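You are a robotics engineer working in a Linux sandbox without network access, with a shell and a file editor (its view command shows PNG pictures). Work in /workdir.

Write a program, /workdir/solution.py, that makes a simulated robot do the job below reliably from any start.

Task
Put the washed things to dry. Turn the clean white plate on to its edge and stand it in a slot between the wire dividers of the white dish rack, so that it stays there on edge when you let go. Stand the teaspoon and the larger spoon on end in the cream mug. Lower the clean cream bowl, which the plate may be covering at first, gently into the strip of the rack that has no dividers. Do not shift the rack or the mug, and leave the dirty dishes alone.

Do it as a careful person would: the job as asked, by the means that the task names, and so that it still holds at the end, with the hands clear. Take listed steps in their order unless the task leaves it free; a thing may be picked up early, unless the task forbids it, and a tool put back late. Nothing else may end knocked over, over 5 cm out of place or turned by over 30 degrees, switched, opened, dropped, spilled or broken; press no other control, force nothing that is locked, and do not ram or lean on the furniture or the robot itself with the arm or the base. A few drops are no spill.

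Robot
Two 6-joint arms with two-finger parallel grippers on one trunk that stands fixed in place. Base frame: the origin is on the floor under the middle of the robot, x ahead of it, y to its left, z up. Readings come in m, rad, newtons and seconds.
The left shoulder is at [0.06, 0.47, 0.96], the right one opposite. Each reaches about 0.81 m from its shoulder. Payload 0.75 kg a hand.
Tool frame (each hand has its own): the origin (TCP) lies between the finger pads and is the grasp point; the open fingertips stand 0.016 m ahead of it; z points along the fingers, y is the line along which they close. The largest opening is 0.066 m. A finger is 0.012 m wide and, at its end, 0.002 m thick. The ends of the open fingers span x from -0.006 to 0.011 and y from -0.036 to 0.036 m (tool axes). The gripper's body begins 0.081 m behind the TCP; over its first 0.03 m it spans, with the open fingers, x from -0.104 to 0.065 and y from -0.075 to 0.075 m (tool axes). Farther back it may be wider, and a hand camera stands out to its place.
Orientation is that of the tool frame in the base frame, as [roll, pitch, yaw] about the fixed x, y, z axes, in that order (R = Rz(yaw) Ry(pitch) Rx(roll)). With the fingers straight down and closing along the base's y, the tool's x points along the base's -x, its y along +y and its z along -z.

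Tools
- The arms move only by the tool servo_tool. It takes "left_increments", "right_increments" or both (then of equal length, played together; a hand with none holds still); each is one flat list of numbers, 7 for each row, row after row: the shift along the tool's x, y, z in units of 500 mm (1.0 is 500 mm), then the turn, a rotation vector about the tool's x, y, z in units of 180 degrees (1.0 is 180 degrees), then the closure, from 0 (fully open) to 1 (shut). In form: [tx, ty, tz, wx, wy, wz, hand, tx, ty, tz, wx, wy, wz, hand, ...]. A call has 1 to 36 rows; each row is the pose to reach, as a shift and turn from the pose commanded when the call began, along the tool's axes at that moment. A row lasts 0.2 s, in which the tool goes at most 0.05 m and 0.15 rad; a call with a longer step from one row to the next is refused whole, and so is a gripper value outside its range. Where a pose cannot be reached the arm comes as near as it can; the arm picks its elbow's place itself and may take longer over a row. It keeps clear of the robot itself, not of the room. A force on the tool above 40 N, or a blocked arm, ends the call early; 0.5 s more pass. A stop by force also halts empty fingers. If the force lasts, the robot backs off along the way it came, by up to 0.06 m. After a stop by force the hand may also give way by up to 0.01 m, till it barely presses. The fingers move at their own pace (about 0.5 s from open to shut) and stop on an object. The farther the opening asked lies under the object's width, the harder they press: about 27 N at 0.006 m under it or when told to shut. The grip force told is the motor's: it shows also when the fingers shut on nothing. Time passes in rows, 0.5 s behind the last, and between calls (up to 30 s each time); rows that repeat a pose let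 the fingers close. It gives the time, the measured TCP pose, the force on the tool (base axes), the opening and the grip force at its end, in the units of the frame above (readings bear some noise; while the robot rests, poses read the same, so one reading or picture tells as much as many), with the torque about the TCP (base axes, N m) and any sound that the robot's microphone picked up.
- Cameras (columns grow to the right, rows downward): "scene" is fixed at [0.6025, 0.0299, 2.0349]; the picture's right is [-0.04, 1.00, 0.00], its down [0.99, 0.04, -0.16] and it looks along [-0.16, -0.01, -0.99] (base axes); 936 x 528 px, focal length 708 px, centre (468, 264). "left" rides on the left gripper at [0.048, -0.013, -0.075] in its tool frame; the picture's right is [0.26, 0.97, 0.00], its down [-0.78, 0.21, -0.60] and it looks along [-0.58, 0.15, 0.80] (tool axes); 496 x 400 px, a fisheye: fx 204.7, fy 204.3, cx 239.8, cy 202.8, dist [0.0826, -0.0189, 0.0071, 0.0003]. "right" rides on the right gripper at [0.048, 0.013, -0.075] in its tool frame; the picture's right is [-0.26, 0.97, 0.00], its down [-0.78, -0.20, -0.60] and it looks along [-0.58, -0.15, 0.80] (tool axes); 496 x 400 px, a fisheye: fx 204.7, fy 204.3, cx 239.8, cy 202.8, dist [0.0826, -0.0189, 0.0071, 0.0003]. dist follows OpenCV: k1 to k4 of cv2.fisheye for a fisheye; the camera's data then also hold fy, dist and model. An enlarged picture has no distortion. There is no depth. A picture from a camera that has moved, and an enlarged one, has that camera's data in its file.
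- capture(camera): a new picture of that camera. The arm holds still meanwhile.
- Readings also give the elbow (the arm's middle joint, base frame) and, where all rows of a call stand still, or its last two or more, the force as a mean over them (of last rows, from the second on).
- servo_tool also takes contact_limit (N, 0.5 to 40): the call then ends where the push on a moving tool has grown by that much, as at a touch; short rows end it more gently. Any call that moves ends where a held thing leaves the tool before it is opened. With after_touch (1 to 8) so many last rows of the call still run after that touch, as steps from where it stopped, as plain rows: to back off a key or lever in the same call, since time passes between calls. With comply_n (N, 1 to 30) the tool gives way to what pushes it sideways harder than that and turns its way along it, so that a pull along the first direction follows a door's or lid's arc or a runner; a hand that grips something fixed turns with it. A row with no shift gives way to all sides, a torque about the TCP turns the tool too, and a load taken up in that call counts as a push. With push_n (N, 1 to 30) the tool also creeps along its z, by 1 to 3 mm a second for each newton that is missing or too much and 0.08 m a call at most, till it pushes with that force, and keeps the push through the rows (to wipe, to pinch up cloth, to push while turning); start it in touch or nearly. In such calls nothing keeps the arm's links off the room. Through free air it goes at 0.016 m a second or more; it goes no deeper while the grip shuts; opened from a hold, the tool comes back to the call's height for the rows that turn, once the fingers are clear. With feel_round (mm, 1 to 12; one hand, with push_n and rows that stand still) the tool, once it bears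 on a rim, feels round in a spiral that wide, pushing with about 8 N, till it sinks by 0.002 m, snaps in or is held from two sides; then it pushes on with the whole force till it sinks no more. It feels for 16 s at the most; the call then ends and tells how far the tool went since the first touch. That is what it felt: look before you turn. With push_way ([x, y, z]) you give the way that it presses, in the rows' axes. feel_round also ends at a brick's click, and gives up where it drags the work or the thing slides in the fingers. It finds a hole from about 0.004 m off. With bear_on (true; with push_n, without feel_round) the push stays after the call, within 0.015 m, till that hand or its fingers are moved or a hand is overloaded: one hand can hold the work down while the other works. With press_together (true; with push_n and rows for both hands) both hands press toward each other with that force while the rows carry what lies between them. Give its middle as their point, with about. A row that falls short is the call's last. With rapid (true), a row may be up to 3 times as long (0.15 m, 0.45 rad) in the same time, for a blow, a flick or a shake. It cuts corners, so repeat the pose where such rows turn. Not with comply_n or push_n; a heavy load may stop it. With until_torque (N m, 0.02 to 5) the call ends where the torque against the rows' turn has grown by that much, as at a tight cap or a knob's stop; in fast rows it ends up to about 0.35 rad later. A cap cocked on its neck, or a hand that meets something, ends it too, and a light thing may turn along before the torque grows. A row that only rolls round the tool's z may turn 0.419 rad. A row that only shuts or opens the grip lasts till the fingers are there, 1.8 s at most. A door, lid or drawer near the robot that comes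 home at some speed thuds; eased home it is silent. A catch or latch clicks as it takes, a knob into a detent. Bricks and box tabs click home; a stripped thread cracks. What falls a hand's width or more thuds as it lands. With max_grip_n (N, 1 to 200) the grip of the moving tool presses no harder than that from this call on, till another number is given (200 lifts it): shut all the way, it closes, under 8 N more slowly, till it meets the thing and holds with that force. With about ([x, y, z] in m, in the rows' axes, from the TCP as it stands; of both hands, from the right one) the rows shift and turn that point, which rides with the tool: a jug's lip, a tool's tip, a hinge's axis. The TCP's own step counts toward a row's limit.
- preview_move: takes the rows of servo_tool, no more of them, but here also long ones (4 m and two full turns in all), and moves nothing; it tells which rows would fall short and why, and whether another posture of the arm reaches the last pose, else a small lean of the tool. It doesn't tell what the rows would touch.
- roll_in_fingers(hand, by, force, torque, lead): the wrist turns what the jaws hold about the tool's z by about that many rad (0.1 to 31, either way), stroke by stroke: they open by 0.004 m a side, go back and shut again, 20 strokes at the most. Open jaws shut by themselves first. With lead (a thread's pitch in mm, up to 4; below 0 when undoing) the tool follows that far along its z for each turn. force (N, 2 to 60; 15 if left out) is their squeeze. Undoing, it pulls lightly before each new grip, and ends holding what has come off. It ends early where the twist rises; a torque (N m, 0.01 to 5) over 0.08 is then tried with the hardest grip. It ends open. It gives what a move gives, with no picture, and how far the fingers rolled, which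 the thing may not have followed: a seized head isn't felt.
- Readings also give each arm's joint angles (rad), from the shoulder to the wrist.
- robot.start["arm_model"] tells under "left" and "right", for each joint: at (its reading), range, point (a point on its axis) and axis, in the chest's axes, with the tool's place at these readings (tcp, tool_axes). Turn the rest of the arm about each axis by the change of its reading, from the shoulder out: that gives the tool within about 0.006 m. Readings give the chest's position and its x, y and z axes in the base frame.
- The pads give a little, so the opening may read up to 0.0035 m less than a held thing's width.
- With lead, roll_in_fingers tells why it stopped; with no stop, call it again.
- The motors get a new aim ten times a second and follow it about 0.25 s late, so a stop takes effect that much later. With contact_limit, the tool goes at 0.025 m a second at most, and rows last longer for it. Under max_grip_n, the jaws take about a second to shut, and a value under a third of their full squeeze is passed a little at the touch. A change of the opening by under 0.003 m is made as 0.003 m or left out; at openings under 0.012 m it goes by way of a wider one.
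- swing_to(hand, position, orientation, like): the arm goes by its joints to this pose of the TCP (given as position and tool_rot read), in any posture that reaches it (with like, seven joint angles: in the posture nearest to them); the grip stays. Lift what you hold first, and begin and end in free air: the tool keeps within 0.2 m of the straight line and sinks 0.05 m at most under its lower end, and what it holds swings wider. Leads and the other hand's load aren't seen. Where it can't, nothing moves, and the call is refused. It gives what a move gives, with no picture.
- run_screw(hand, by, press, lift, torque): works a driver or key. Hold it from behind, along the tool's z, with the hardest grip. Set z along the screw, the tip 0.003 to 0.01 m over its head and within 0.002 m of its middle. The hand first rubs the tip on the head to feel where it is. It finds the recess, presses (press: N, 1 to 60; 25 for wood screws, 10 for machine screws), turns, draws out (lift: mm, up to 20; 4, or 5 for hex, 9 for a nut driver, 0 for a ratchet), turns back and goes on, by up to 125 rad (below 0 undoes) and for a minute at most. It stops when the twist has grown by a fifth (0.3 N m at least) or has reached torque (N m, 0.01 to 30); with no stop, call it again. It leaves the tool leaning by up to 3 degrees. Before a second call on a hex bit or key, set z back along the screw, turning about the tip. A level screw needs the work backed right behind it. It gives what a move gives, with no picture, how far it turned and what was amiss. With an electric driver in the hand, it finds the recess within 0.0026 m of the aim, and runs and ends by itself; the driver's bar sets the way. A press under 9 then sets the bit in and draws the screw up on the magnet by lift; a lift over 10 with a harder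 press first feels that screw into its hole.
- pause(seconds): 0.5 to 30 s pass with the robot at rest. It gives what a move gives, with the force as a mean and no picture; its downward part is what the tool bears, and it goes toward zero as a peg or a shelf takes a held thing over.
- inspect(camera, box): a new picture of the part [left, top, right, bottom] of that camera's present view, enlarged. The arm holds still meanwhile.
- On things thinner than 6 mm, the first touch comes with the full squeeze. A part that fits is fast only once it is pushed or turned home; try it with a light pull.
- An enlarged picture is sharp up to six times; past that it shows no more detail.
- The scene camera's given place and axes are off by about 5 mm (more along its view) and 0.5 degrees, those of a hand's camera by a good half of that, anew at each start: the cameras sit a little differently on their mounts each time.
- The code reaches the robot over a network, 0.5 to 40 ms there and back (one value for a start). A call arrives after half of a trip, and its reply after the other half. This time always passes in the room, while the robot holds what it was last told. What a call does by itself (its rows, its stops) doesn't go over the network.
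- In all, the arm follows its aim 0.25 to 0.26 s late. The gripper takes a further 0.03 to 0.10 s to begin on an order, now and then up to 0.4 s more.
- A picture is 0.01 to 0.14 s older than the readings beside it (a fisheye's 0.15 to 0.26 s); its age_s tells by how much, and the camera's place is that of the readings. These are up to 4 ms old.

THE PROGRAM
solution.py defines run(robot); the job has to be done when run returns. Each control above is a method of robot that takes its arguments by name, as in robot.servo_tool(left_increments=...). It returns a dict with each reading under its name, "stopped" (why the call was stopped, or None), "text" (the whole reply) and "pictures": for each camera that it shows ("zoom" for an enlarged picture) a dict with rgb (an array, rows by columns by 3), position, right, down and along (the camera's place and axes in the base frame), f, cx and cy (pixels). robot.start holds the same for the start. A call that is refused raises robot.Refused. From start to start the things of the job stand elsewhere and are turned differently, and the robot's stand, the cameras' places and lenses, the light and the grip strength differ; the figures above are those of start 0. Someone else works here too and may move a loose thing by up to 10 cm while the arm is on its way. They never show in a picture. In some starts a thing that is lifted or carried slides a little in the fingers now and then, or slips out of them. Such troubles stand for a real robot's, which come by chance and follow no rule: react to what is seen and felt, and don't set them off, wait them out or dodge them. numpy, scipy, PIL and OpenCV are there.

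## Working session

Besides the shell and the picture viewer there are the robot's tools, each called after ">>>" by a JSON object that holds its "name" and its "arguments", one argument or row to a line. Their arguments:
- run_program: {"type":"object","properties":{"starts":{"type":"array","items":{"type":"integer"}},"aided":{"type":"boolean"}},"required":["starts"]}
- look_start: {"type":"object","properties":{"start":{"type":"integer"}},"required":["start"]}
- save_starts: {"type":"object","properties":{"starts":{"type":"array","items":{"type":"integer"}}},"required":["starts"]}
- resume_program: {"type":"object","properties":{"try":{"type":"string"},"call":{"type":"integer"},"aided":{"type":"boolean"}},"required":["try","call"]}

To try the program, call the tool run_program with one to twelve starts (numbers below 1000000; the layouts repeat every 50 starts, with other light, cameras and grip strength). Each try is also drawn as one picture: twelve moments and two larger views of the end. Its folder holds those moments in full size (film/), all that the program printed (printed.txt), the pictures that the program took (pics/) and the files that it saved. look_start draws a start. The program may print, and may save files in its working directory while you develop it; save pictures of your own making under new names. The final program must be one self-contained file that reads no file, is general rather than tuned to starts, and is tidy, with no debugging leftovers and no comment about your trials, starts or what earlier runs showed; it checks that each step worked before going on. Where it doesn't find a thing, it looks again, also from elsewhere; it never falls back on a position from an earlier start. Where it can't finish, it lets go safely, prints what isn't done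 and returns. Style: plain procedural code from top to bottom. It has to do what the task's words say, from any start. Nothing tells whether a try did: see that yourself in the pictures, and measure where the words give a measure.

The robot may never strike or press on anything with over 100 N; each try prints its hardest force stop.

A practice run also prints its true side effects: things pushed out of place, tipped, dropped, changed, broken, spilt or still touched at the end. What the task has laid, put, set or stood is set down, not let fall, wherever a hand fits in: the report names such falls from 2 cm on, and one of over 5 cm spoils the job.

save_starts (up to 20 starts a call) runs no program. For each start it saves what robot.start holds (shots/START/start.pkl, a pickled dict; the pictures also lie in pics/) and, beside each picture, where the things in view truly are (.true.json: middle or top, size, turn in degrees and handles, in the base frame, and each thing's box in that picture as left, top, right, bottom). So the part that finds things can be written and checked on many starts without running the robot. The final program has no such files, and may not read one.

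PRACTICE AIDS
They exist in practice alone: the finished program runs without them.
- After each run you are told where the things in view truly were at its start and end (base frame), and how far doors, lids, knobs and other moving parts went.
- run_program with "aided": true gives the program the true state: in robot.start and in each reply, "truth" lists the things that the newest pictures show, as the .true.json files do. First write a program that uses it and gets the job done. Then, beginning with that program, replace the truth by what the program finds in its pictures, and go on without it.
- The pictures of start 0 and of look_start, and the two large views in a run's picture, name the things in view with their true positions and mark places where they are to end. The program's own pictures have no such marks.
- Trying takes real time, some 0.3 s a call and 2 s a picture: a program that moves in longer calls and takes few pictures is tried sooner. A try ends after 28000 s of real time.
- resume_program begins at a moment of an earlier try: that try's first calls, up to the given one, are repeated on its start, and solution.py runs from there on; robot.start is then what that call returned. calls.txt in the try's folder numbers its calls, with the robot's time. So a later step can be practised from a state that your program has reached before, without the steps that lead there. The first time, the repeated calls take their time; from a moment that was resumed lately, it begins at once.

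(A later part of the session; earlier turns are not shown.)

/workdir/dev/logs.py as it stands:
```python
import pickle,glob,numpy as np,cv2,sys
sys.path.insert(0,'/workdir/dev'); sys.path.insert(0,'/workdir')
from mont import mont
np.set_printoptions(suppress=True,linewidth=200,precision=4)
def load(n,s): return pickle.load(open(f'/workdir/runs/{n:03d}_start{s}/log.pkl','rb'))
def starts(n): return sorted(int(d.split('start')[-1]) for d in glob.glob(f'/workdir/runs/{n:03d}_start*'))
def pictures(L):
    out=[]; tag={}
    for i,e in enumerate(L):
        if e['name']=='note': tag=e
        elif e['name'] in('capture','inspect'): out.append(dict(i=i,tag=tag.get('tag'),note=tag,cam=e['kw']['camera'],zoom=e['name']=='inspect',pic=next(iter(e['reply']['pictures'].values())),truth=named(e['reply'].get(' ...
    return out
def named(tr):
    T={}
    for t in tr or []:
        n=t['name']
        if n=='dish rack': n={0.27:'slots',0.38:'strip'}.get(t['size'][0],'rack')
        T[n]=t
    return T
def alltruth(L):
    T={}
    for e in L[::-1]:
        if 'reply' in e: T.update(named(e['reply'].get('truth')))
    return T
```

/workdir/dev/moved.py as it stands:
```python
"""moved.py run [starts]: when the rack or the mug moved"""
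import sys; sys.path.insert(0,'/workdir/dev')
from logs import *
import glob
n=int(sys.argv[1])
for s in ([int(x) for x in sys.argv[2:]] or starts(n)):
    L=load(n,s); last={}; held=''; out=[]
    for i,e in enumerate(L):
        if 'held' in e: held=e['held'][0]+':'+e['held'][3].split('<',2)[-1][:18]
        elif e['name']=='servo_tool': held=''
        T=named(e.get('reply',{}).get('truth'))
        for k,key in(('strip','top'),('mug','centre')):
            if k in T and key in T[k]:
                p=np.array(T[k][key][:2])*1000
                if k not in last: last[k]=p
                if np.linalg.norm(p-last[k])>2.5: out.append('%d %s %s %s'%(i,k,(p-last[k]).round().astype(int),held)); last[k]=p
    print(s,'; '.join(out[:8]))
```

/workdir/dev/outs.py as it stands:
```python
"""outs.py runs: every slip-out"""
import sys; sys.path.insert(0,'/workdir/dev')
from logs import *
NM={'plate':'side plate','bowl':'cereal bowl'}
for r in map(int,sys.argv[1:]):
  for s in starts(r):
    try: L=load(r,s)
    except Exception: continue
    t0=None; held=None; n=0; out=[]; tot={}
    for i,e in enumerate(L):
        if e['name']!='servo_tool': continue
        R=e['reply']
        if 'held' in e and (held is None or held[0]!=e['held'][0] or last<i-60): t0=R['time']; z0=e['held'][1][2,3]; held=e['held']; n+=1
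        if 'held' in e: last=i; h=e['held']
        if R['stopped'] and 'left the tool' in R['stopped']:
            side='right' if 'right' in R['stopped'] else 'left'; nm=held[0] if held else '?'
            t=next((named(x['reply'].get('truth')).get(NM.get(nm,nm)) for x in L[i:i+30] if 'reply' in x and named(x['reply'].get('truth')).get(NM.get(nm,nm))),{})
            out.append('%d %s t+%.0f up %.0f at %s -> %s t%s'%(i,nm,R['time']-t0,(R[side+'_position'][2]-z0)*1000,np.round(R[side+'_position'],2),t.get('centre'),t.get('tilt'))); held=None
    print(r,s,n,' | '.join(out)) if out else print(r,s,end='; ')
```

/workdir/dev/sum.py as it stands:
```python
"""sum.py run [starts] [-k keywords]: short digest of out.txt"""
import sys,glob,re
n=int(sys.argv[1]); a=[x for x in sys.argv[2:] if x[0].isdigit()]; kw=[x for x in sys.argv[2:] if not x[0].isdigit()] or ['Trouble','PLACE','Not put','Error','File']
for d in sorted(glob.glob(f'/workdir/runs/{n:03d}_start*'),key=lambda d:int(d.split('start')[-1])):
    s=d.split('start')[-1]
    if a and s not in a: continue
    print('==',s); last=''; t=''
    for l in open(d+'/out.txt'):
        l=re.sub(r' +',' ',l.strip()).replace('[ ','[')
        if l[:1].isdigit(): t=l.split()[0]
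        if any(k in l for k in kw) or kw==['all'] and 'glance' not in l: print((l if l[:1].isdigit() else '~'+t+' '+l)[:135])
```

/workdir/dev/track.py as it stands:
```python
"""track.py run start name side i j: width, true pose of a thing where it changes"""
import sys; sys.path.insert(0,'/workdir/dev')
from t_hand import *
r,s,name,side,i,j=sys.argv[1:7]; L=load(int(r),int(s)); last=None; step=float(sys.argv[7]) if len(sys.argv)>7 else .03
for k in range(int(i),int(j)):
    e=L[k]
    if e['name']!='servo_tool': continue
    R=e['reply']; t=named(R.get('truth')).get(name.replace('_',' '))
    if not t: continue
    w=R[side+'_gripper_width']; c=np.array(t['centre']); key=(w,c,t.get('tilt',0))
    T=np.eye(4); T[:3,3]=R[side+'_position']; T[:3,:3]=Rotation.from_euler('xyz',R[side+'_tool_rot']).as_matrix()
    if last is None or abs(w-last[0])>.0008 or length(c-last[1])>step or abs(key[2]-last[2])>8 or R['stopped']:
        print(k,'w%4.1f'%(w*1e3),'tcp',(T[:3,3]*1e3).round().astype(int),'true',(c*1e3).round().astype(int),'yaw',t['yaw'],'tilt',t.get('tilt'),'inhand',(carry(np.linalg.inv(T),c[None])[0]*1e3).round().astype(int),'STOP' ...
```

>>> {"name": "run_program", "arguments": {
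  "starts": [34,35,36,37,38,39],
  "aided": true
}}

```text
start 34: the program ran to its end; ended at 649 s after 494 calls; force stops 0; side effects: none; picture: runs/030_start34/film.png
truly, at the start (base frame, m): side plate middle [0.46, 0.38, 0.972], turned -90.0 degrees; dish rack top [0.448, 0.04, 0.924], turned -90.0 degrees; teaspoon middle [0.319, -0.427, 0.907], turned -152.0 degrees; drying mug top [0.485, -0.371, 0.907], turned 115.0 degrees; spoon middle [0.309, -0.345, 0.909], turned -180.0 degrees; cereal bowl middle [0.46, 0.38, 0.934], turned -90.0 degrees; dish rack top [0.317, 0.0, 0.924], turned -90.0 degrees; mug middle [0.477, -0.355, 0.947], turned 115.0 degrees; dish rack middle [0.4, 0.0, 0.963], turned -90.0 degrees; dish cloth middle [0.39, -0.747, 0.904], its own corners [[0.253, -0.63, 0.903], [0.267, -0.881, 0.904], [0.526, -0.867, 0.905], [0.509, -0.611, 0.903]], 100% lying open; front ring knob middle [0.613, -0.359, 0.913], turned to 0.0 degrees (shut 0.0, open 270.0)
truly, at the end (base frame, m): side plate middle [0.452, 0.117, 1.02], turned -7.0 degrees; dish rack top [0.448, 0.04, 0.924], turned -90.0 degrees; teaspoon middle [0.49, -0.348, 0.972], turned -114.0 degrees; drying mug top [0.485, -0.371, 0.907], turned 115.0 degrees; spoon middle [0.474, -0.346, 0.983], turned -76.0 degrees; cereal bowl middle [0.323, -0.061, 0.958], turned -179.0 degrees; dish rack top [0.317, 0.0, 0.924], turned -90.0 degrees; spray bottle trigger middle [0.364, 0.661, 1.125], turned to -0.0 degrees (shut 0.0, open 20.0); mug middle [0.477, -0.355, 0.947], turned 115.0 degrees; spray bottle middle [0.4, 0.655, 1.035], turned -10.0 degrees; front ring knob middle [0.613, -0.359, 0.913], turned to 0.0 degrees (shut 0.0, open 270.0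); dishwasher program dial middle [0.263, -0.413, 0.782], turned to 0.0 degrees (shut 0.0, open 240.0)
truly, parts that move: front ring knob turns from 0 (shut) to 270 (open) degrees: 0 at the start, 0 to 0 on the way, 0 at the end; dishwasher program dial turns from 0 (shut) to 240 (open) degrees: 0 at the start, 0 to 0 on the way, 0 at the end; spray bottle trigger turns from 0 (shut) to 20 (open) degrees: -0 at the start, -0 to -0 on the way, -0 at the end; back ring knob turns from 0 (shut) to 270 (open) degrees: 0 at the start, 0 to 0 on the way, 0 at the end; kitchen scale tare button slides from 0 (shut) to 2 (open) mm: -0 at the start, -0 to -0 on the way, -0 at the end; top drawer slides from 0 (shut) to 475 (open) mm: 0 at the start, 0 to 0 on the way, 0 at the end; second drawer slides from 0 (shut) to 475 (open) mm: 0 at the start, 0 to 0 on the way, 0 at the end; kettle switch turns from 0 (shut) to 14 (open) degrees: 0 at the start, 0 to 0 on the way, 0 at the end

start 35: the program ran to its end; ended at 714 s after 527 calls; force stops 0; side effects: none; picture: runs/030_start35/film.png
truly, at the start (base frame, m): side plate middle [0.46, 0.33, 0.972], turned -90.0 degrees; dish rack top [0.356, -0.053, 0.924], turned 94.0 degrees; teaspoon middle [0.343, -0.482, 0.907], turned -40.0 degrees; drying mug top [0.48, -0.35, 0.907], turned -90.0 degrees; spoon middle [0.309, -0.395, 0.909], turned -180.0 degrees; dish rack top [0.484, -0.004, 0.924], turned 94.0 degrees; spray bottle trigger middle [0.364, 0.611, 1.125], turned to -0.0 degrees (shut 0.0, open 20.0); spray bottle middle [0.4, 0.605, 1.035], turned -10.0 degrees; mug middle [0.48, -0.368, 0.947], turned -90.0 degrees; kitchen scale tare button middle [0.299, 0.715, 0.919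], slid to -0.0 (shut 0.0, open 0.002); dishwasher program dial middle [0.263, -0.463, 0.782], turned to 0.0 degrees (shut 0.0, open 240.0); kitchen scale middle [0.385, 0.77, 0.909], turned -90.0 degrees; front ring knob middle [0.613, -0.409, 0.913], turned to 0.0 degrees (shut 0.0, open 270.0); kettle switch middle [0.596, 0.668, 0.938], turned to 0.0 degrees (shut 0.0, open 14.0); dish cloth middle [0.39, -0.797, 0.904], its own corners [[0.253, -0.68, 0.903], [0.267, -0.931, 0.904], [0.526, -0.917, 0.905], [0.509, -0.661, 0.903]], 100% lying open; back ring knob middle [0.613, -0.289, 0.913], turned to 0.0 degrees (shut 0.0, open 270.0)
truly, at the end (base frame, m): side plate middle [0.357, -0.05, 1.022], turned 4.0 degrees; dish rack top [0.356, -0.053, 0.924], turned 94.0 degrees; teaspoon middle [0.482, -0.325, 0.973], turned -101.0 degrees; drying mug top [0.48, -0.35, 0.907], turned -90.0 degrees; spoon middle [0.46, -0.331, 0.984], turned -53.0 degrees; cereal bowl middle [0.469, 0.116, 0.958], turned -90.0 degrees; dish rack top [0.484, -0.004, 0.924], turned 94.0 degrees; spray bottle middle [0.4, 0.605, 1.035], turned -10.0 degrees; mug middle [0.48, -0.368, 0.947], turned -90.0 degrees; front ring knob middle [0.613, -0.409, 0.913], turned to 0.0 degrees (shut 0.0, open 270.0); back ring knob middle [0.613, -0.289, 0.913], turned to 0.0 degrees (shut 0.0, open 270.0); dishwasher program dial middle [0.263, -0.463, 0.782], turned to 0.0 degrees (shut 0.0, open 240.0)
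truly, parts that move: spray bottle trigger turns from 0 (shut) to 20 (open) degrees: -0 at the start, -0 to -0 on the way, -0 at the end; kitchen scale tare button slides from 0 (shut) to 2 (open) mm: -0 at the start, -0 to -0 on the way, -0 at the end; dishwasher program dial turns from 0 (shut) to 240 (open) degrees: 0 at the start, 0 to 0 on the way, 0 at the end; front ring knob turns from 0 (shut) to 270 (open) degrees: 0 at the start, 0 to 0 on the way, 0 at the end; kettle switch turns from 0 (shut) to 14 (open) degrees: 0 at the start, 0 to 0 on the way, 0 at the end; back ring knob turns from 0 (shut) to 270 (open) degrees: 0 at the start, 0 to 0 on the way, 0 at the end; top drawer slides from 0 (shut) to 475 (open) mm: 0 at the start, 0 to 0 on the way, 0 at the end; second drawer slides from 0 (shut) to 475 (open) mm: 0 at the start, 0 to 0 on the way, 0 at the end

start 36: the program ran to its end; ended at 1027 s after 775 calls; force stops 0; side effects: none; picture: runs/030_start36/film.png
truly, at the start (base frame, m): side plate middle [0.46, 0.33, 0.972], turned -90.0 degrees; dish rack top [0.448, -0.01, 0.924], turned -90.0 degrees; teaspoon middle [0.356, -0.329, 0.907], turned -15.0 degrees; spoon middle [0.309, -0.395, 0.909], turned -180.0 degrees; cereal bowl middle [0.46, 0.33, 0.934], turned -90.0 degrees; dish rack top [0.317, -0.05, 0.924], turned -90.0 degrees; spray bottle trigger middle [0.364, 0.611, 1.125], turned to -0.0 degrees (shut 0.0, open 20.0); spray bottle middle [0.4, 0.605, 1.035], turned -10.0 degrees; mug middle [0.48, -0.368, 0.947], turned -90.0 degrees; kitchen scale tare button middle [0.299, 0.715, 0.919], slid to -0.0 (shut 0.0, open 0.002); dishwasher program dial middle [0.263, -0.463, 0.782], turned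 to 0.0 degrees (shut 0.0, open 240.0); dishwasher power button middle [0.272, -0.405, 0.776], slid to -0.0 (shut 0.0, open 0.002); kitchen scale middle [0.385, 0.77, 0.909], turned -90.0 degrees; front ring knob middle [0.613, -0.409, 0.913], turned to 0.0 degrees (shut 0.0, open 270.0); kettle switch middle [0.596, 0.668, 0.938], turned to 0.0 degrees (shut 0.0, open 14.0); dish cloth middle [0.39, -0.797, 0.904], its own corners [[0.253, -0.68, 0.903], [0.267, -0.931, 0.904], [0.526, -0.917, 0.905], [0.509, -0.661, 0.903]], 100% lying open
truly, at the end (base frame, m): side plate middle [0.45, 0.112, 1.02], turned -7.0 degrees; dish rack top [0.447, 0.005, 0.924], turned -90.0 degrees; teaspoon middle [0.503, -0.295, 0.967], turned -86.0 degrees; drying mug top [0.491, -0.307, 0.907], turned -80.0 degrees; spoon middle [0.516, -0.319, 0.984], turned 173.0 degrees; cereal bowl middle [0.323, -0.07, 0.958], turned -175.0 degrees; dish rack top [0.317, -0.036, 0.924], turned -90.0 degrees; spray bottle trigger middle [0.364, 0.611, 1.125], turned to -0.0 degrees (shut 0.0, open 20.0); spray bottle middle [0.4, 0.605, 1.035], turned -10.0 degrees; mug middle [0.494, -0.324, 0.947], turned -80.0 degrees; front ring knob middle [0.613, -0.409, 0.913], turned to 0.0 degrees (shut 0.0, open 270.0); cooker hood low fan button middle [0.604, -0.479, 1.562], slid to -0.0 (shut 0.0, open 0.002); cooker hood high fan button middle [0.604, -0.514, 1.562], slid to -0.0 (shut 0.0, open 0.002); cooker hood light button middle [0.604, -0.429, 1.562], slid to -0.0 (shut 0.0, open 0.002); dishwasher program dial middle [0.263, -0.463, 0.782], turned to 0.0 degrees (shut 0.0, open 240.0)
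truly, parts that move: spray bottle trigger turns from 0 (shut) to 20 (open) degrees: -0 at the start, -0 to -0 on the way, -0 at the end; kitchen scale tare button slides from 0 (shut) to 2 (open) mm: -0 at the start, -0 to -0 on the way, -0 at the end; dishwasher program dial turns from 0 (shut) to 240 (open) degrees: 0 at the start, 0 to 0 on the way, 0 at the end; dishwasher power button slides from 0 (shut) to 2 (open) mm: -0 at the start, -0 to -0 on the way, -0 at the end; front ring knob turns from 0 (shut) to 270 (open) degrees: 0 at the start, 0 to 0 on the way, 0 at the end; kettle switch turns from 0 (shut) to 14 (open) degrees: 0 at the start, 0 to 0 on the way, 0 at the end; back ring knob turns from 0 (shut) to 270 (open) degrees: 0 at the start, 0 to 0 on the way, 0 at the end; cooker hood light button slides from 0 (shut) to 2 (open) mm: -0 at the start, -0 to -0 on the way, -0 at the end

start 37: the program ran to its end; ended at 667 s after 505 calls; force stops 0; side effects: none; picture: runs/030_start37/film.png
truly, at the start (base frame, m): side plate middle [0.46, 0.38, 0.972], turned -90.0 degrees; dish rack top [0.433, 0.077, 0.924], turned -90.0 degrees; teaspoon middle [0.334, -0.276, 0.907], turned -10.0 degrees; drying mug top [0.503, -0.365, 0.907], turned -126.0 degrees; spoon middle [0.309, -0.345, 0.909], turned -180.0 degrees; cereal bowl middle [0.46, 0.38, 0.934], turned -90.0 degrees; dish rack top [0.302, 0.036, 0.924], turned -90.0 degrees; mug middle [0.493, -0.38, 0.947], turned -126.0 degrees; dish rack middle [0.385, 0.037, 0.963], turned -90.0 degrees; dishwasher program dial middle [0.263, -0.413, 0.782], turned to 0.0 degrees (shut 0.0, open 240.0); dish cloth middle [0.39, -0.747, 0.904], its own corners [[0.253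, -0.63, 0.903], [0.267, -0.881, 0.904], [0.526, -0.867, 0.905], [0.509, -0.611, 0.903]], 100% lying open; dishwasher power button middle [0.272, -0.355, 0.776], slid to -0.0 (shut 0.0, open 0.002); front ring knob middle [0.613, -0.359, 0.913], turned to 0.0 degrees (shut 0.0, open 270.0); dishwasher start button middle [0.272, -0.691, 0.776], slid to -0.0 (shut 0.0, open 0.002)
truly, at the end (base frame, m): side plate middle [0.39, 0.159, 1.016], turned -8.0 degrees; dish rack top [0.43, 0.078, 0.925], turned -90.0 degrees; teaspoon middle [0.527, -0.354, 0.973], turned -135.0 degrees; drying mug top [0.503, -0.365, 0.907], turned -126.0 degrees; spoon middle [0.502, -0.392, 0.984], turned 104.0 degrees; cereal bowl middle [0.306, -0.087, 0.959], turned -154.0 degrees; dish rack top [0.299, 0.036, 0.919], turned -90.0 degrees; mug middle [0.493, -0.379, 0.947], turned -126.0 degrees; front ring knob middle [0.613, -0.359, 0.913], turned to 0.0 degrees (shut 0.0, open 270.0); dishwasher program dial middle [0.263, -0.413, 0.782], turned to 0.0 degrees (shut 0.0, open 240.0); dishwasher power button middle [0.272, -0.355, 0.776], slid to -0.0 (shut 0.0, open 0.002)
truly, parts that move: dishwasher program dial turns from 0 (shut) to 240 (open) degrees: 0 at the start, 0 to 0 on the way, 0 at the end; dishwasher power button slides from 0 (shut) to 2 (open) mm: -0 at the start, -0 to -0 on the way, -0 at the end; front ring knob turns from 0 (shut) to 270 (open) degrees: 0 at the start, 0 to 0 on the way, 0 at the end; dishwasher start button slides from 0 (shut) to 2 (open) mm: -0 at the start, -0 to -0 on the way, -0 at the end; spray bottle trigger turns from 0 (shut) to 20 (open) degrees: -0 at the start, -0 to -0 on the way, -0 at the end; kitchen scale tare button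 slides from 0 (shut) to 2 (open) mm: -0 at the start, -0 to -0 on the way, -0 at the end; back ring knob turns from 0 (shut) to 270 (open) degrees: 0 at the start, 0 to 0 on the way, 0 at the end; top drawer slides from 0 (shut) to 475 (open) mm: 0 at the start, 0 to 0 on the way, 0 at the end

start 38: the program ran to its end; ended at 667 s after 499 calls; force stops 0; side effects: none; picture: runs/030_start38/film.png
truly, at the start (base frame, m): side plate middle [0.46, 0.43, 0.972], turned -90.0 degrees; dish rack top [0.448, 0.09, 0.924], turned -90.0 degrees; teaspoon middle [0.337, -0.395, 0.907], turned 25.0 degrees; drying mug top [0.504, -0.238, 0.907], turned -73.0 degrees; spoon middle [0.309, -0.295, 0.909], turned -180.0 degrees; cereal bowl middle [0.46, 0.43, 0.934], turned -90.0 degrees; dish rack top [0.317, 0.05, 0.924], turned -90.0 degrees; dish rack middle [0.4, 0.05, 0.963], turned -90.0 degrees; dish cloth middle [0.39, -0.697, 0.904], its own corners [[0.253, -0.58, 0.903], [0.267, -0.831, 0.904], [0.526, -0.817, 0.905], [0.509, -0.561, 0.903]], 100% lying open; mug middle [0.509, -0.255, 0.947], turned -73.0 degrees; dishwasher program dial middle [0.263, -0.363, 0.782], turned to 0.0 degrees (shut 0.0, open 240.0); dishwasher power button middle [0.272, -0.305, 0.776], slid to -0.0 (shut 0.0, open 0.002); dishwasher start button middle [0.272, -0.641, 0.776], slid to -0.0 (shut 0.0, open 0.002); front ring knob middle [0.613, -0.309, 0.913], turned to 0.0 degrees (shut 0.0, open 270.0)
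truly, at the end (base frame, m): side plate middle [0.44, 0.167, 1.021], turned -11.0 degrees; dish rack top [0.448, 0.09, 0.924], turned -90.0 degrees; teaspoon middle [0.515, -0.218, 0.972], turned -118.0 degrees; drying mug top [0.504, -0.238, 0.907], turned -73.0 degrees; spoon middle [0.488, -0.217, 0.982], turned -54.0 degrees; cereal bowl middle [0.323, -0.077, 0.958], turned 179.0 degrees; dish rack top [0.316, 0.05, 0.924], turned -90.0 degrees; mug middle [0.509, -0.255, 0.947], turned -73.0 degrees; dishwasher program dial middle [0.263, -0.363, 0.782], turned to 0.0 degrees (shut 0.0, open 240.0)
truly, parts that move: dishwasher program dial turns from 0 (shut) to 240 (open) degrees: 0 at the start, 0 to 0 on the way, 0 at the end; dishwasher power button slides from 0 (shut) to 2 (open) mm: -0 at the start, -0 to -0 on the way, -0 at the end; dishwasher start button slides from 0 (shut) to 2 (open) mm: -0 at the start, -0 to -0 on the way, -0 at the end; front ring knob turns from 0 (shut) to 270 (open) degrees: 0 at the start, 0 to 0 on the way, 0 at the end; spray bottle trigger turns from 0 (shut) to 20 (open) degrees: -0 at the start, -0 to -0 on the way, -0 at the end; back ring knob turns from 0 (shut) to 270 (open) degrees: 0 at the start, 0 to 0 on the way, 0 at the end; kitchen scale tare button slides from 0 (shut) to 2 (open) mm: -0 at the start, -0 to -0 on the way, -0 at the end; top drawer slides from 0 (shut) to 475 (open) mm: 0 at the start, 0 to 0 on the way, 0 at the end

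start 39: the program ran to its end; ended at 1038 s after 736 calls; force stops 0; side effects: none; picture: runs/030_start39/film.png
truly, at the start (base frame, m): side plate middle [0.51, 0.38, 0.972], turned -90.0 degrees; dish rack top [0.498, 0.04, 0.924], turned -90.0 degrees; teaspoon middle [0.473, -0.283, 0.907], turned -176.0 degrees; spoon middle [0.359, -0.345, 0.909], turned -180.0 degrees; dish rack top [0.367, 0.0, 0.924], turned -90.0 degrees; spray bottle trigger middle [0.414, 0.661, 1.125], turned to -0.0 degrees (shut 0.0, open 20.0); spray bottle middle [0.45, 0.655, 1.035], turned -10.0 degrees; mug middle [0.531, -0.398, 0.947], turned 170.0 degrees; dishwasher program dial middle [0.313, -0.413, 0.782], turned to 0.0 degrees (shut 0.0, open 240.0); kitchen scale tare button middle [0.349, 0.765, 0.919], slid to -0.0 (shut 0.0, open 0.002); dish cloth middle [0.44, -0.747, 0.904], its own corners [[0.303, -0.63, 0.903], [0.317, -0.881, 0.904], [0.576, -0.867, 0.905], [0.559, -0.611, 0.903]], 100% lying open; kitchen scale middle [0.435, 0.82, 0.909], turned -90.0 degrees
truly, at the end (base frame, m): side plate middle [0.499, 0.145, 1.02], turned -7.0 degrees; dish rack top [0.498, 0.037, 0.924], turned -90.0 degrees; teaspoon middle [0.546, -0.37, 0.976], turned -122.0 degrees; drying mug top [0.549, -0.401, 0.907], turned 170.0 degrees; spoon middle [0.574, -0.393, 0.982], turned -162.0 degrees; cereal bowl middle [0.373, -0.033, 0.958], turned 166.0 degrees; dish rack top [0.367, -0.002, 0.924], turned -90.0 degrees; mug middle [0.531, -0.398, 0.947], turned 170.0 degrees; spray bottle middle [0.45, 0.655, 1.035], turned -10.0 degrees; front ring knob middle [0.663, -0.359, 0.913], turned to 0.0 degrees (shut 0.0, open 270.0)
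truly, parts that move: spray bottle trigger turns from 0 (shut) to 20 (open) degrees: -0 at the start, -0 to -0 on the way, -0 at the end; dishwasher program dial turns from 0 (shut) to 240 (open) degrees: 0 at the start, 0 to 0 on the way, 0 at the end; kitchen scale tare button slides from 0 (shut) to 2 (open) mm: -0 at the start, -0 to -0 on the way, -0 at the end; back ring knob turns from 0 (shut) to 270 (open) degrees: 0 at the start, 0 to 0 on the way, 0 at the end; front ring knob turns from 0 (shut) to 270 (open) degrees: 0 at the start, 0 to 0 on the way, 0 at the end; top drawer slides from 0 (shut) to 475 (open) mm: 0 at the start, 0 to 0 on the way, 0 at the end; kettle switch turns from 0 (shut) to 14 (open) degrees: 0 at the start, 0 to 0 on the way, 0 at the end; second drawer slides from 0 (shut) to 475 (open) mm: 0 at the start, 0 to 0 on the way, 0 at the end
```

```bash
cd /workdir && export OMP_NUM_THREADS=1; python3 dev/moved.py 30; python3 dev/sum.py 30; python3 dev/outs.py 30
```

```text
34 
35 
36 555 mug [-5  5] spoon:set_down<put_to_dr; 563 mug [2 3] ; 564 mug [3 6] ; 566 strip [0 3] ; 566 mug [3 4] ; 568 strip [ 0 11] ; 568 mug [11 25] 
37 115 strip [-3  1] 
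38 
39 
== 34
143 IN PLACE plate 0.35 err [0 2 -1] true [0.451, 0.117, 1.02] 81
285 IN PLACE teaspoon 0.38 err [3 0 4] true [0.49, -0.349, 0.971] 69
414 IN PLACE spoon 0.50 err [1 -6 2] true [0.474, -0.346, 0.983] 56
561 IN PLACE bowl 0.59 err [4 2 -3] true [0.323, -0.061, 0.958] 0
== 35
141 IN PLACE plate 0.33 err [0 3 -3] true [0.357, -0.05, 1.022] 90
~169 Trouble: the teaspoon has been moved
314 IN PLACE teaspoon 0.36 err [-1 1 5] true [0.482, -0.326, 0.972] 70
481 IN PLACE spoon 0.40 err [-3 -11 7] true [0.46, -0.331, 0.984] 56
617 IN PLACE bowl 0.47 err [0 -1 1] true [0.469, 0.116, 0.958] 0
== 36
140 IN PLACE plate 0.40 err [1 3 -3] true [0.452, 0.095, 1.02] 81
353 IN PLACE teaspoon 0.39 err [5 2 2] true [0.488, -0.333, 0.969] 65
~388 Trouble: the fingers did not get a good hold of the spoon
~417 Trouble: the spoon has been moved
~551 Trouble: the spoon could not be lined up
~551 Trouble: the right arm stopped in row 1 (right hand): the arm was blocked (forearm on something outside); the commanded pose is no
~551 Trouble: the right arm stopped in row 4 (right hand): the arm was blocked (hand on something outside); the commanded pose is now t
708 IN PLACE spoon 0.58 err [-10 -1 0] true [0.516, -0.319, 0.984] 57
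912 IN PLACE bowl 0.58 err [0 0 -1] true [0.323, -0.07, 0.958] 0
== 37
137 IN PLACE plate 0.27 err [22 4 -3] true [0.39, 0.159, 1.016] 83
281 IN PLACE teaspoon 0.45 err [-5 0 6] true [0.506, -0.341, 0.972] 70
415 IN PLACE spoon 0.53 err [-10 0 1] true [0.502, -0.392, 0.984] 56
578 IN PLACE bowl 0.55 err [-2 3 -2] true [0.306, -0.087, 0.959] 5
== 38
138 IN PLACE plate 0.38 err [0 3 -1] true [0.44, 0.167, 1.021] 81
274 IN PLACE teaspoon 0.36 err [6 3 3] true [0.499, -0.216, 0.971] 69
~284 Trouble: the spoon has been moved
429 IN PLACE spoon 0.41 err [5 3 2] true [0.488, -0.217, 0.982] 55
574 IN PLACE bowl 0.56 err [0 4 -2] true [0.323, -0.077, 0.958] 0
== 39
~36 Trouble: the plate is not where it was
174 IN PLACE plate 0.36 err [-4 3 -4] true [0.499, 0.147, 1.02] 81
~405 Trouble: the teaspoon could not be lined up
532 IN PLACE teaspoon 0.49 err [-4 15 2] true [0.549, -0.373, 0.976] 88
664 IN PLACE spoon 0.60 err [4 8 2] true [0.574, -0.393, 0.982] 54
~687 Trouble: the bowl is not where it was
~709 Trouble: the bowl is not where it was
~733 Trouble: the bowl is not where it was
875 IN PLACE bowl 0.56 err [-1 2 -7] true [0.373, -0.033, 0.958] 0
30 34; 30 35; 30 36; 30 37; 30 38; 30 39; 
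```

```bash
cd /workdir && python3 dev/sum.py 30 36 all | cut -c1-130
```

```text
== 36
3 rack 0.59 [0.404 -0.043 0.9 ] [0. 0.]
32 recognise plate 3 best 0.73 other 0.31 [0.461 0.336 0.982] tilt 0 err [0 -1 0]
32 recognise bowl 3 best 0.00 other 0.23 NONE askew 0.33
32 choose 0.007 [0.47 0.34 0.17 0. 0. 7.58 0.76 0.19 0. -0.98]
38 sight plate 0.73 True [2. -6. 3.] 0deg err [2 -6 2]
42 sight plate 0.68 True [3. 1. -2.] 0deg err [5 -5 1]
51 short pick [0. -0. -1.] w 0.0359
61 choose 0.006 [8.4 0.76 0.19 0. -0.96]
81 grip plate 0.38 [-0. -0. 0.] [-0. -0. 2.] hand [5. 5. 2.] err [2 5 -4]
115 short put [-3. 4. 5.] w 0.0039
129 rack 0.55 [0.404 -0.045 0.9 ] [0. 0.]
140 IN PLACE plate 0.40 err [1 3 -3] true [0.452, 0.095, 1.02] 81
158 recognise mug 3 best 0.67 other 0.30 [0.489 -0.339 0.9 ] tilt 0 err [5 3 1]
158 recognise spoon 3 best 0.49 other 0.33 [0.321 -0.388 0.9 ] tilt 0 err [7 0 0]
158 recognise teaspoon 3 best 0.45 other 0.42 [0.356 -0.32 0.9 ] tilt 0 err [-5 1 0]
158 choose 0.019 [-0.01 0.28 0.44 0.38 -0.82 0.24 1.64 -0.41 0.01 0. ]
158 choose 0.007 [0.01 0.34 0.1 0. -0.29 0.07 -0.15 -0.06]
162 sight teaspoon 0.36 True [11. -1. -0.] 1deg err [6 1 0]
166 sight teaspoon 0.35 True [-6. 3. -0.] 1deg err [0 3 0]
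184 short pick [1. 2. -6.] w 0.0213
233 choose 0.001 [-0.03 -0. 0.12 0. -0.18 0.18 0.83 -0.21 0. 0. ]
236 sight teaspoon 0.48 True [-0. -4. -0.] 0deg err [-2 -1 3]
240 sight teaspoon 0.48 True [-8. 3. 0.] 0deg err [-10 2 3]
261 short pick [-0. -0. -2.] w 0.0218
273 sight mug 0.63 True [0. -4. 0.] 0deg err [5 -1 1]
273 choose 0.001 [0.19 1.46 0.19 0. 0. ]
292 grip teaspoon 0.42 [-10. -0. 7.] [2. 3. 1.] hand [0. -1. 2.] err [2 4 -3]
332 short put [-2. -1. -1.] w 0.0073
353 aslarge 0.12
353 IN PLACE teaspoon 0.39 err [5 2 2] true [0.488, -0.333, 0.969] 65
355 choose 0.002 [-0.02 0.06 0.12 0. -0.48 0.18 2. 0.07 0. 0. ]
360 sight spoon 0.39 True [-18. -3. 0.] 0deg err [-11 -2 0]
360 choose 0.001 [-0.04 0.04 0.11 -0. -0.03 0.2 -0.18 -0.22 0. 0. ]
363 sight spoon 0.48 True [-2. 1. 0.] 1deg err [-13 -2 0]
367 sight spoon 0.42 True [8. -3. -0.] 1deg err [-37 80 0]
388 short pick [0. -0. -1.] w 0.0263
~388 Trouble: the fingers did not get a good hold of the spoon
410 recognise mug 3 best 0.64 other 0.39 [0.485 -0.341 0.9 ] tilt 0 err [0 0 0]
410 recognise spoon 3 best 0.55 other 0.32 [0.355 -0.487 0.9 ] tilt 0 err [3 0 0]
410 choose 0.001 [-0.05 0.02 0.06 0. 0.9 0.4 0.12 -0.33 0. 0. ]
413 sight spoon 0.38 True [8. -1. 0.] 1deg err [11 -1 0]
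417 sight spoon 0.17 False [0. 0. 0.] 0deg err [11 -1 0]
~417 Trouble: the spoon has been moved
437 recognise mug 3 best 0.64 other 0.35 [0.486 -0.343 0.9 ] tilt 0 err [2 -1 1]
437 recognise spoon 3 best 0.55 other 0.39 [0.356 -0.487 0.9 ] tilt 0 err [4 0 0]
437 choose 0.001 [-0.04 0.02 0.19 0. 0.36 0.42 0.05 -0.01 0. 0. ]
440 sight spoon 0.37 True [5. -0. 0.] 1deg err [9 -1 0]
444 sight spoon 0.28 True [4. 1. 0.] 1deg err [12 0 0]
463 short pick [-1. 1. -2.] w 0.027
476 sight mug 0.53 True [3. 2. 0.] 0deg err [6 1 1]
476 choose 0.000 [0.42 0.1 0.01 0. 0. ]
493 grip spoon 0.45 [16. -8. 15.] [-80. -0. -10.] hand [1. 6. -10.] err [3 3 -9]
495 choose 0.000 [0.29 0.7 -0.87 0. 0. ]
513 grip spoon 0.38 [-0. 0. -5.] [1. -2. 0.] hand [3. 1. 1.] err [4 5 -6]
515 choose 0.000 [0.24 0.8 -0.76 0. 0. ]
532 grip spoon 0.37 [0. -2. 7.] [-11. 0. -2.] hand [-5. -4. 5.] err [6 0 -3]
534 choose 0.000 [0.21 0.89 -0.86 0. 0. ]
551 grip spoon 0.39 [0. 3. -5.] [13. -0. 3.] hand [1. 2. -1.] err [3 3 -4]
~551 Trouble: the spoon could not be lined up
~551 Trouble: the right arm stopped in row 1 (right hand): the arm was blocked (forearm on something outside); the commanded pose 
~551 Trouble: the right arm stopped in row 4 (right hand): the arm was blocked (hand on something outside); the commanded pose is 
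588 recognise mug 3 best 0.65 other 0.40 [0.495 -0.316 0.9 ] tilt 0 err [0 -2 1]
588 recognise spoon 3 best 0.62 other 0.37 [0.385 -0.531 0.9 ] tilt 0 err [-6 2 0]
588 choose 0.001 [-0.05 0. 0.25 0. 1. 0.42 -0.04 -0.23 0. 0. ]
591 sight spoon 0.49 True [5. -4. -0.] 2deg err [-1 -2 0]
595 sight spoon 0.32 True [6. -2. -0.] 2deg err [5 -4 0]
613 short pick [-1. 0. -3.] w 0.0268
627 sight mug 0.44 True [0. 3. -0.] 0deg err [0 1 1]
627 choose 0.000 [0.42 -0.11 -0.16 0. 0. ]
644 grip spoon 0.44 [14. -1. 4.] [-5. 1. -0.] hand [4. 12. 2.] err [-1 12 4]
685 short put [2. -1. 1.] w 0.0109
708 IN PLACE spoon 0.58 err [-10 -1 0] true [0.516, -0.319, 0.984] 57
728 recognise bowl 3 best 0.70 other 0.24 [0.47 0.319 0.969] tilt 0 err [4 -4 1]
728 choose 0.006 [-0.11 0.3 -0.25 0. -0.16 2.75 -1.47 0. 0. 0. ]
732 sight bowl 0.59 True [-1. -1. -1.] 0deg err [3 -5 0]
736 sight bowl 0.52 True [0. 0. -2.] 0deg err [3 -4 -1]
747 short pick [0. 0. 0.] w 0.0359
758 choose 0.005 [2.97 -1.47 0. 0. 0. ]
776 grip bowl 0.40 [-4. 3. -6.] [5. 2. -2.] hand [1. 1. -4.] err [-1 2 -2]
778 choose 0.007 [3.41 -1.41 0. 0. 0. ]
795 grip bowl 0.41 [8. 0. 3.] [-1. -3. 4.] hand [3. 5. -2.] err [-1 7 -2]
797 choose 0.007 [2.95 -1.52 0. 0. 0. ]
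814 grip bowl 0.41 [-4. 0. -4.] [1. 2. -3.] hand [2. 3. -4.] err [-2 6 -2]
816 choose 0.008 [2.6 -1.45 0. 0. 0. ]
833 grip bowl 0.42 [-1. 0. 1.] [1. 1. -1.] hand [2. 3. -5.] err [-1 5 -4]
883 short put [-2. 3. 4.] w 0.0114
900 rack 0.50 [0.403 -0.029 0.9 ] [0. 0.]
912 IN PLACE bowl 0.58 err [0 0 -1] true [0.323, -0.07, 0.958] 0
~912 All four things are put to dry.
~912 cpu 185 calls 917
```

```bash
cd /workdir && export OMP_NUM_THREADS=1; python3 dev/track.py 30 36 spoon right 460 575 0.05 | cut -c1-150; python3 dev/sum.py 30 39 all | cut -c1-120 | sed -n '2,14p;22,62p'
```

```text
460 w26.8 tcp [ 402 -495  916] true [ 347 -494  909] yaw 174.0 tilt 14 inhand [52 -9 16] 
463 w 9.9 tcp [ 402 -495  917] true [ 347 -492  909] yaw 173.0 tilt 15 inhand [52 -8 17] 
466 w 1.8 tcp [ 401 -494  927] true [ 346 -489  916] yaw 165.0 tilt 87 inhand [52 -5 21] 
472 w 1.8 tcp [ 402 -494  997] true [ 347 -489  985] yaw 165.0 tilt 86 inhand [52 -5 21] 
473 w 1.8 tcp [ 430 -346 1167] true [ 397 -344 1125] yaw 169.0 tilt 94 inhand [48 -3 23] 
476 w 1.8 tcp [ 521 -349 1149] true [ 511 -339 1095] yaw 166.0 tilt 97 inhand [50  4 24] 
495 w 1.8 tcp [ 491 -345 1204] true [ 497 -342 1151] yaw -166.0 tilt 88 inhand [48  6 23] 
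553 w 1.8 tcp [ 433 -483 1191] true [ 423 -495 1151] yaw -171.0 tilt 72 inhand [39  0 19] 
554 w 1.8 tcp [ 347 -552 1093] true [ 305 -544 1077] yaw 152.0 tilt 42 inhand [43 -4 16] 
555 w 1.8 tcp [ 405 -504  978] true [ 361 -505  985] yaw 171.0 tilt 13 inhand [42 -8 12] 
561 w26.8 tcp [ 406 -503  977] true [ 385 -524  909] yaw 164.0 tilt 2 inhand [11 59 43] 
566 w26.8 tcp [ 414 -480  984] true [ 385 -524  909] yaw 164.0 tilt 2 inhand [11 59 69] STOP
568 w26.8 tcp [ 425 -454 1000] true [ 385 -524  909] yaw 164.0 tilt 2 inhand [13 68 99] STOP
3 rack 0.84 [0.449 -0.009 0.896] [2.2 -0.3]
31 recognise plate 3 best 0.74 other 0.33 [0.505 0.372 0.981] tilt 0 err [-6 1 -1]
31 recognise bowl 3 best 0.00 other 0.26 NONE askew 0.35
31 choose 0.008 [0.46 0.34 0.17 0. 0. 8.49 0.81 0.21 0. -0.91]
36 sight plate 0.40 False [0. 0. 0.] 0deg err [-6 1 -1]
~36 Trouble: the plate is not where it was
57 recognise plate 3 best 0.72 other 0.31 [0.505 0.371 0.98 ] tilt 0 err [-5 1 -2]
57 recognise bowl 3 best 0.00 other 0.28 NONE askew 0.33
57 choose 0.008 [0.46 0.34 0.17 0. 0. 8.46 0.81 0.21 0. -0.14]
62 sight plate 0.59 True [-10. 2. -18.] 0deg err [-15 2 -20]
62 choose 0.009 [0.48 0.34 0.17 0.15 0. 8.34 0.78 0.21 0. -0.64]
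66 sight plate 0.68 True [1. -2. -1.] 0deg err [-14 0 -21]
70 sight plate 0.48 True [4. 4. -2.] 0deg err [-10 4 -23]
192 recognise spoon 3 best 0.53 other 0.35 [0.358 -0.35 0.9 ] tilt 0 err [0 4 0]
192 recognise teaspoon 3 best 0.56 other 0.43 [0.473 -0.292 0.9 ] tilt 0 err [1 1 0]
192 choose 0.028 [-0.02 -0.14 -0.17 -0.07 -1. 0.38 1.46 0.14 0.01 0. ]
192 choose 0.012 [0.01 -0.21 -0.59 0. -0.52 0. -0.25 -1.07]
197 sight teaspoon 0.38 True [-11. 6. 0.] 1deg err [-9 7 0]
197 choose 0.028 [-0.02 -0.19 0.04 -0.12 -0.32 0.28 0.47 0.24 0.01 0. ]
197 choose 0.011 [0.01 -0.26 -0.52 -0. 0.97 -0.03 -0.22 -0.62]
201 sight teaspoon 0.44 True [-0. -3. 0.] 1deg err [-10 3 0]
205 sight teaspoon 0.50 True [-1. 2. -0.] 0deg err [-11 6 0]
227 short pick [-2. -2. -1.] w 0.0216
275 choose 0.002 [-0.03 -0. 0.08 -0. -0.99 0.18 0.55 0. 0. 0. ]
280 sight teaspoon 0.41 True [5. -11. -0.] 0deg err [0 -8 2]
280 choose 0.001 [-0.03 0. 0.12 -0. -1. 0.18 1.09 -0.11 0. 0. ]
283 sight teaspoon 0.46 True [1. -1. -0.] 0deg err [1 -9 2]
287 sight teaspoon 0.46 True [6. -5. -0.] 0deg err [7 -15 2]
311 short pick [-0. 0. 7.] w 0.0218
329 sight mug 0.64 True [-4. -0. 0.] 0deg err [-4 3 1]
329 choose 0.001 [0.18 1.43 0.17 0. 0. ]
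348 grip teaspoon 0.33 [-10. -11. 21.] [-106. 16. 44.] hand [0. -1. -1.] err [-9 19 8]
350 choose 0.000 [0.42 -1.78 -0.87 0. 0. ]
367 grip teaspoon 0.37 [-4. -3. 23.] [-146. -4. 65.] hand [5. 1. 2.] err [0 4 -2]
369 choose 0.000 [0.17 -3.48 0.15 0. 0. ]
386 grip teaspoon 0.30 [21. 5. 17.] [147. 4. -61.] hand [-1. 0. -1.] err [-12 24 9]
388 choose 0.000 [0.42 -2.01 -0.87 0. 0. ]
405 grip teaspoon 0.39 [5. -8. 24.] [-132. -8. 50.] hand [4. 1. 1.] err [-4 7 4]
~405 Trouble: the teaspoon could not be lined up
413 sight mug 0.64 True [-0. 13. 0.] 0deg err [-5 16 1]
413 choose 0.001 [0.56 -3.91 -0.87 0. 0. ]
431 grip teaspoon 0.25 [24. 8. 4.] [139. 5. -63.] hand [3. 0. -4.] err [-18 16 13]
433 choose 0.000 [0.19 -1.69 -0.87 0. 0. ]
450 grip teaspoon 0.37 [-15. -0. 21.] [157. -4. -79.] hand [3. -1. -0.] err [-2 3 2]
452 choose 0.000 [0.23 1.59 -0.62 0. 0. ]
469 grip teaspoon 0.32 [-5. 3. -0.] [6. 1. -2.] hand [4. -0. -0.] err [-2 3 -3]
510 short put [1. -0. 0.] w 0.0015
532 aslarge 0.15
532 IN PLACE teaspoon 0.49 err [-4 15 2] true [0.549, -0.373, 0.976] 88
534 choose 0.002 [-0.04 0.07 0.01 0. 0.43 0.41 0.39 -0.87 0. 0. ]
538 sight spoon 0.41 True [-1. 1. 0.] 1deg err [0 5 0]
542 sight spoon 0.29 True [5. 2. -0.] 0deg err [4 7 0]
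567 short pick [0. -0. 2.] w 0.0269
580 sight mug 0.47 True [4. -8. 0.] 0deg err [0 7 1]
```

```bash
cd /workdir && export OMP_NUM_THREADS=1; grep -h " rack 0" runs/0{2[0-8],30}_start*/out.txt -H | grep -v "\[0. 0.\]" | sed 's/runs.//; s/.out.txt:/ /' | cut -c1-90; cat dev/t_rack3.py; python3 dev/sum.py 30 37,39 rack; python3 dev/sum.py 30 39 rack
```

```text
020_start61 2 rack 0.65 [0.415 0.051 0.909] [ 1.4 -1.9]
022_start111 3 rack 0.79 [0.412 0.044 0.893] [-0.1 -2.4]
022_start111 693 rack 0.79 [0.413 0.043 0.893] [-0.2 -2.3]
022_start111 706 rack 0.80 [0.413 0.043 0.894] [ 0.1 -2.2]
022_start111 721 rack 0.80 [0.413 0.044 0.894] [ 0.1 -2. ]
022_start111 736 rack 0.78 [0.413 0.043 0.893] [-0.1 -2.2]
022_start111 751 rack 0.79 [0.413 0.043 0.893] [-0.1 -2.3]
022_start111 766 rack 0.80 [0.413 0.043 0.893] [-0.1 -2.4]
022_start111 781 rack 0.80 [0.413 0.044 0.893] [-0.1 -2.2]
022_start25 3 rack 0.86 [0.403 0.012 0.9  ] [-4.  -2.9]
023_start111 3 rack 0.79 [0.412 0.044 0.893] [-0.2 -2.3]
025_start18 128 rack 0.33 [0.369 0.041 0.895] [2.4 0.1]
025_start18 575 rack 0.49 [ 0.392 -0.089  0.899] [ 3.6 -2.2]
025_start27 135 rack 0.44 [ 0.392 -0.019  0.899] [ 4.4 -3.4]
025_start27 486 rack 0.42 [ 0.392 -0.019  0.899] [ 4.3 -3.5]
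025_start27 499 rack 0.42 [ 0.392 -0.019  0.899] [ 4.3 -3.4]
025_start27 512 rack 0.42 [ 0.392 -0.019  0.899] [ 4.5 -3.5]
025_start27 612 rack 0.42 [ 0.392 -0.018  0.899] [ 4.3 -3.5]
025_start27 625 rack 0.42 [ 0.392 -0.02   0.898] [ 4.3 -3.6]
025_start27 638 rack 0.55 [ 0.39  -0.015  0.898] [-3.9  3.5]
025_start27 818 rack 0.53 [ 0.389 -0.013  0.898] [-3.8  3.4]
030_start37 126 rack 0.60 [0.375 0.047 0.9  ] [ 3.4 -2.5]
030_start37 566 rack 0.56 [0.377 0.045 0.899] [ 3.3 -2.6]
030_start39 3 rack 0.84 [ 0.449 -0.009  0.896] [ 2.2 -0.3]
030_start39 163 rack 0.79 [ 0.449 -0.009  0.896] [ 2.1 -0.2]
030_start39 863 rack 0.73 [ 0.449 -0.012  0.896] [ 2.1 -0.3]
"""find_rack on saved starts, zoom emulated by upsampling"""
import sys; sys.path.insert(0,'/workdir/dev')
from t_plan import *
class Fake:
    def __init__(s,d): s.start=d
    def inspect(s,camera,box):
        p=s.start['pictures'][camera]; l,t,r,b=box; k=min(936/(r-l),528/(b-t)); cx,cy=(l+r)/2,(t+b)/2
        M=np.array([[k,0,468-k*cx+.5*k-.5],[0,k,264-k*cy+.5*k-.5]]); q=dict(p); q['rgb']=cv2.warpAffine(p['rgb'],M,(936,528),flags=cv2.INTER_CUBIC)
        q['f']=p['f']*k; q['cx']=468+k*(p['cx']-cx); q['cy']=264+k*(p['cy']-cy)
        if 'fy' in q: q['fy']*=k
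        return {'pictures':{'zoom':q}}
def one(s):
    d=pickle.load(open(f'/workdir/shots/{s}/start.pkl','rb')); T=poses_of(truth(s)); w=SimpleNamespace(robot=Fake(d),things={},arms=[],middle=np.array([.42,0,.9])); sc=[]; f=S.fit_rack
    def g(*a): r=f(*a); sc.append(r); return r
    S.fit_rack=g; t=time.time()
    try: S.find_rack(w)
    except Trouble: return '%3d FAIL'%s
    finally: S.fit_rack=f
    P=w.things['rack']; e=difference(P,T['rack']) if 'rack' in T else np.zeros(6); good=[length(difference(p,sc[-1][0])[:3])<.02 and length(difference(p,sc[-1][0])[3:])<.1 for p,_ in sc[:-1]]
    return '%3d cam%s %.2f/%.2f n%d(%d) e%s %s'%(s,np.round(d['pictures']['scene']['position'],1),max(v for (p,v),k in zip(sc,good) if k),max([v for (p,v),k in zip(sc,good) if not k]+[0]),sum(good),sum(good[:4]),(e[:2]*1e3).round().astype(int),(e[3:]/DEG).round().astype(int))
if __name__=='__main__':
    from multiprocessing import Pool
    t=time.time(); R=Pool(2).map(one,eval(sys.argv[1]))
    for a,b in zip(R[::2],R[1::2]): print(a,' ||',b)
    print((time.time()-t)*2/len(R))
== 39
3 rack 0.84 [0.449 -0.009 0.896] [2.2 -0.3]
163 rack 0.79 [0.449 -0.009 0.896] [2.1 -0.2]
170 glance l is_in_rack 0.47 9mm 0.8deg
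863 rack 0.73 [0.449 -0.012 0.896] [2.1 -0.3]
871 glance l is_in_rack 0.68 13mm 1.2deg
```

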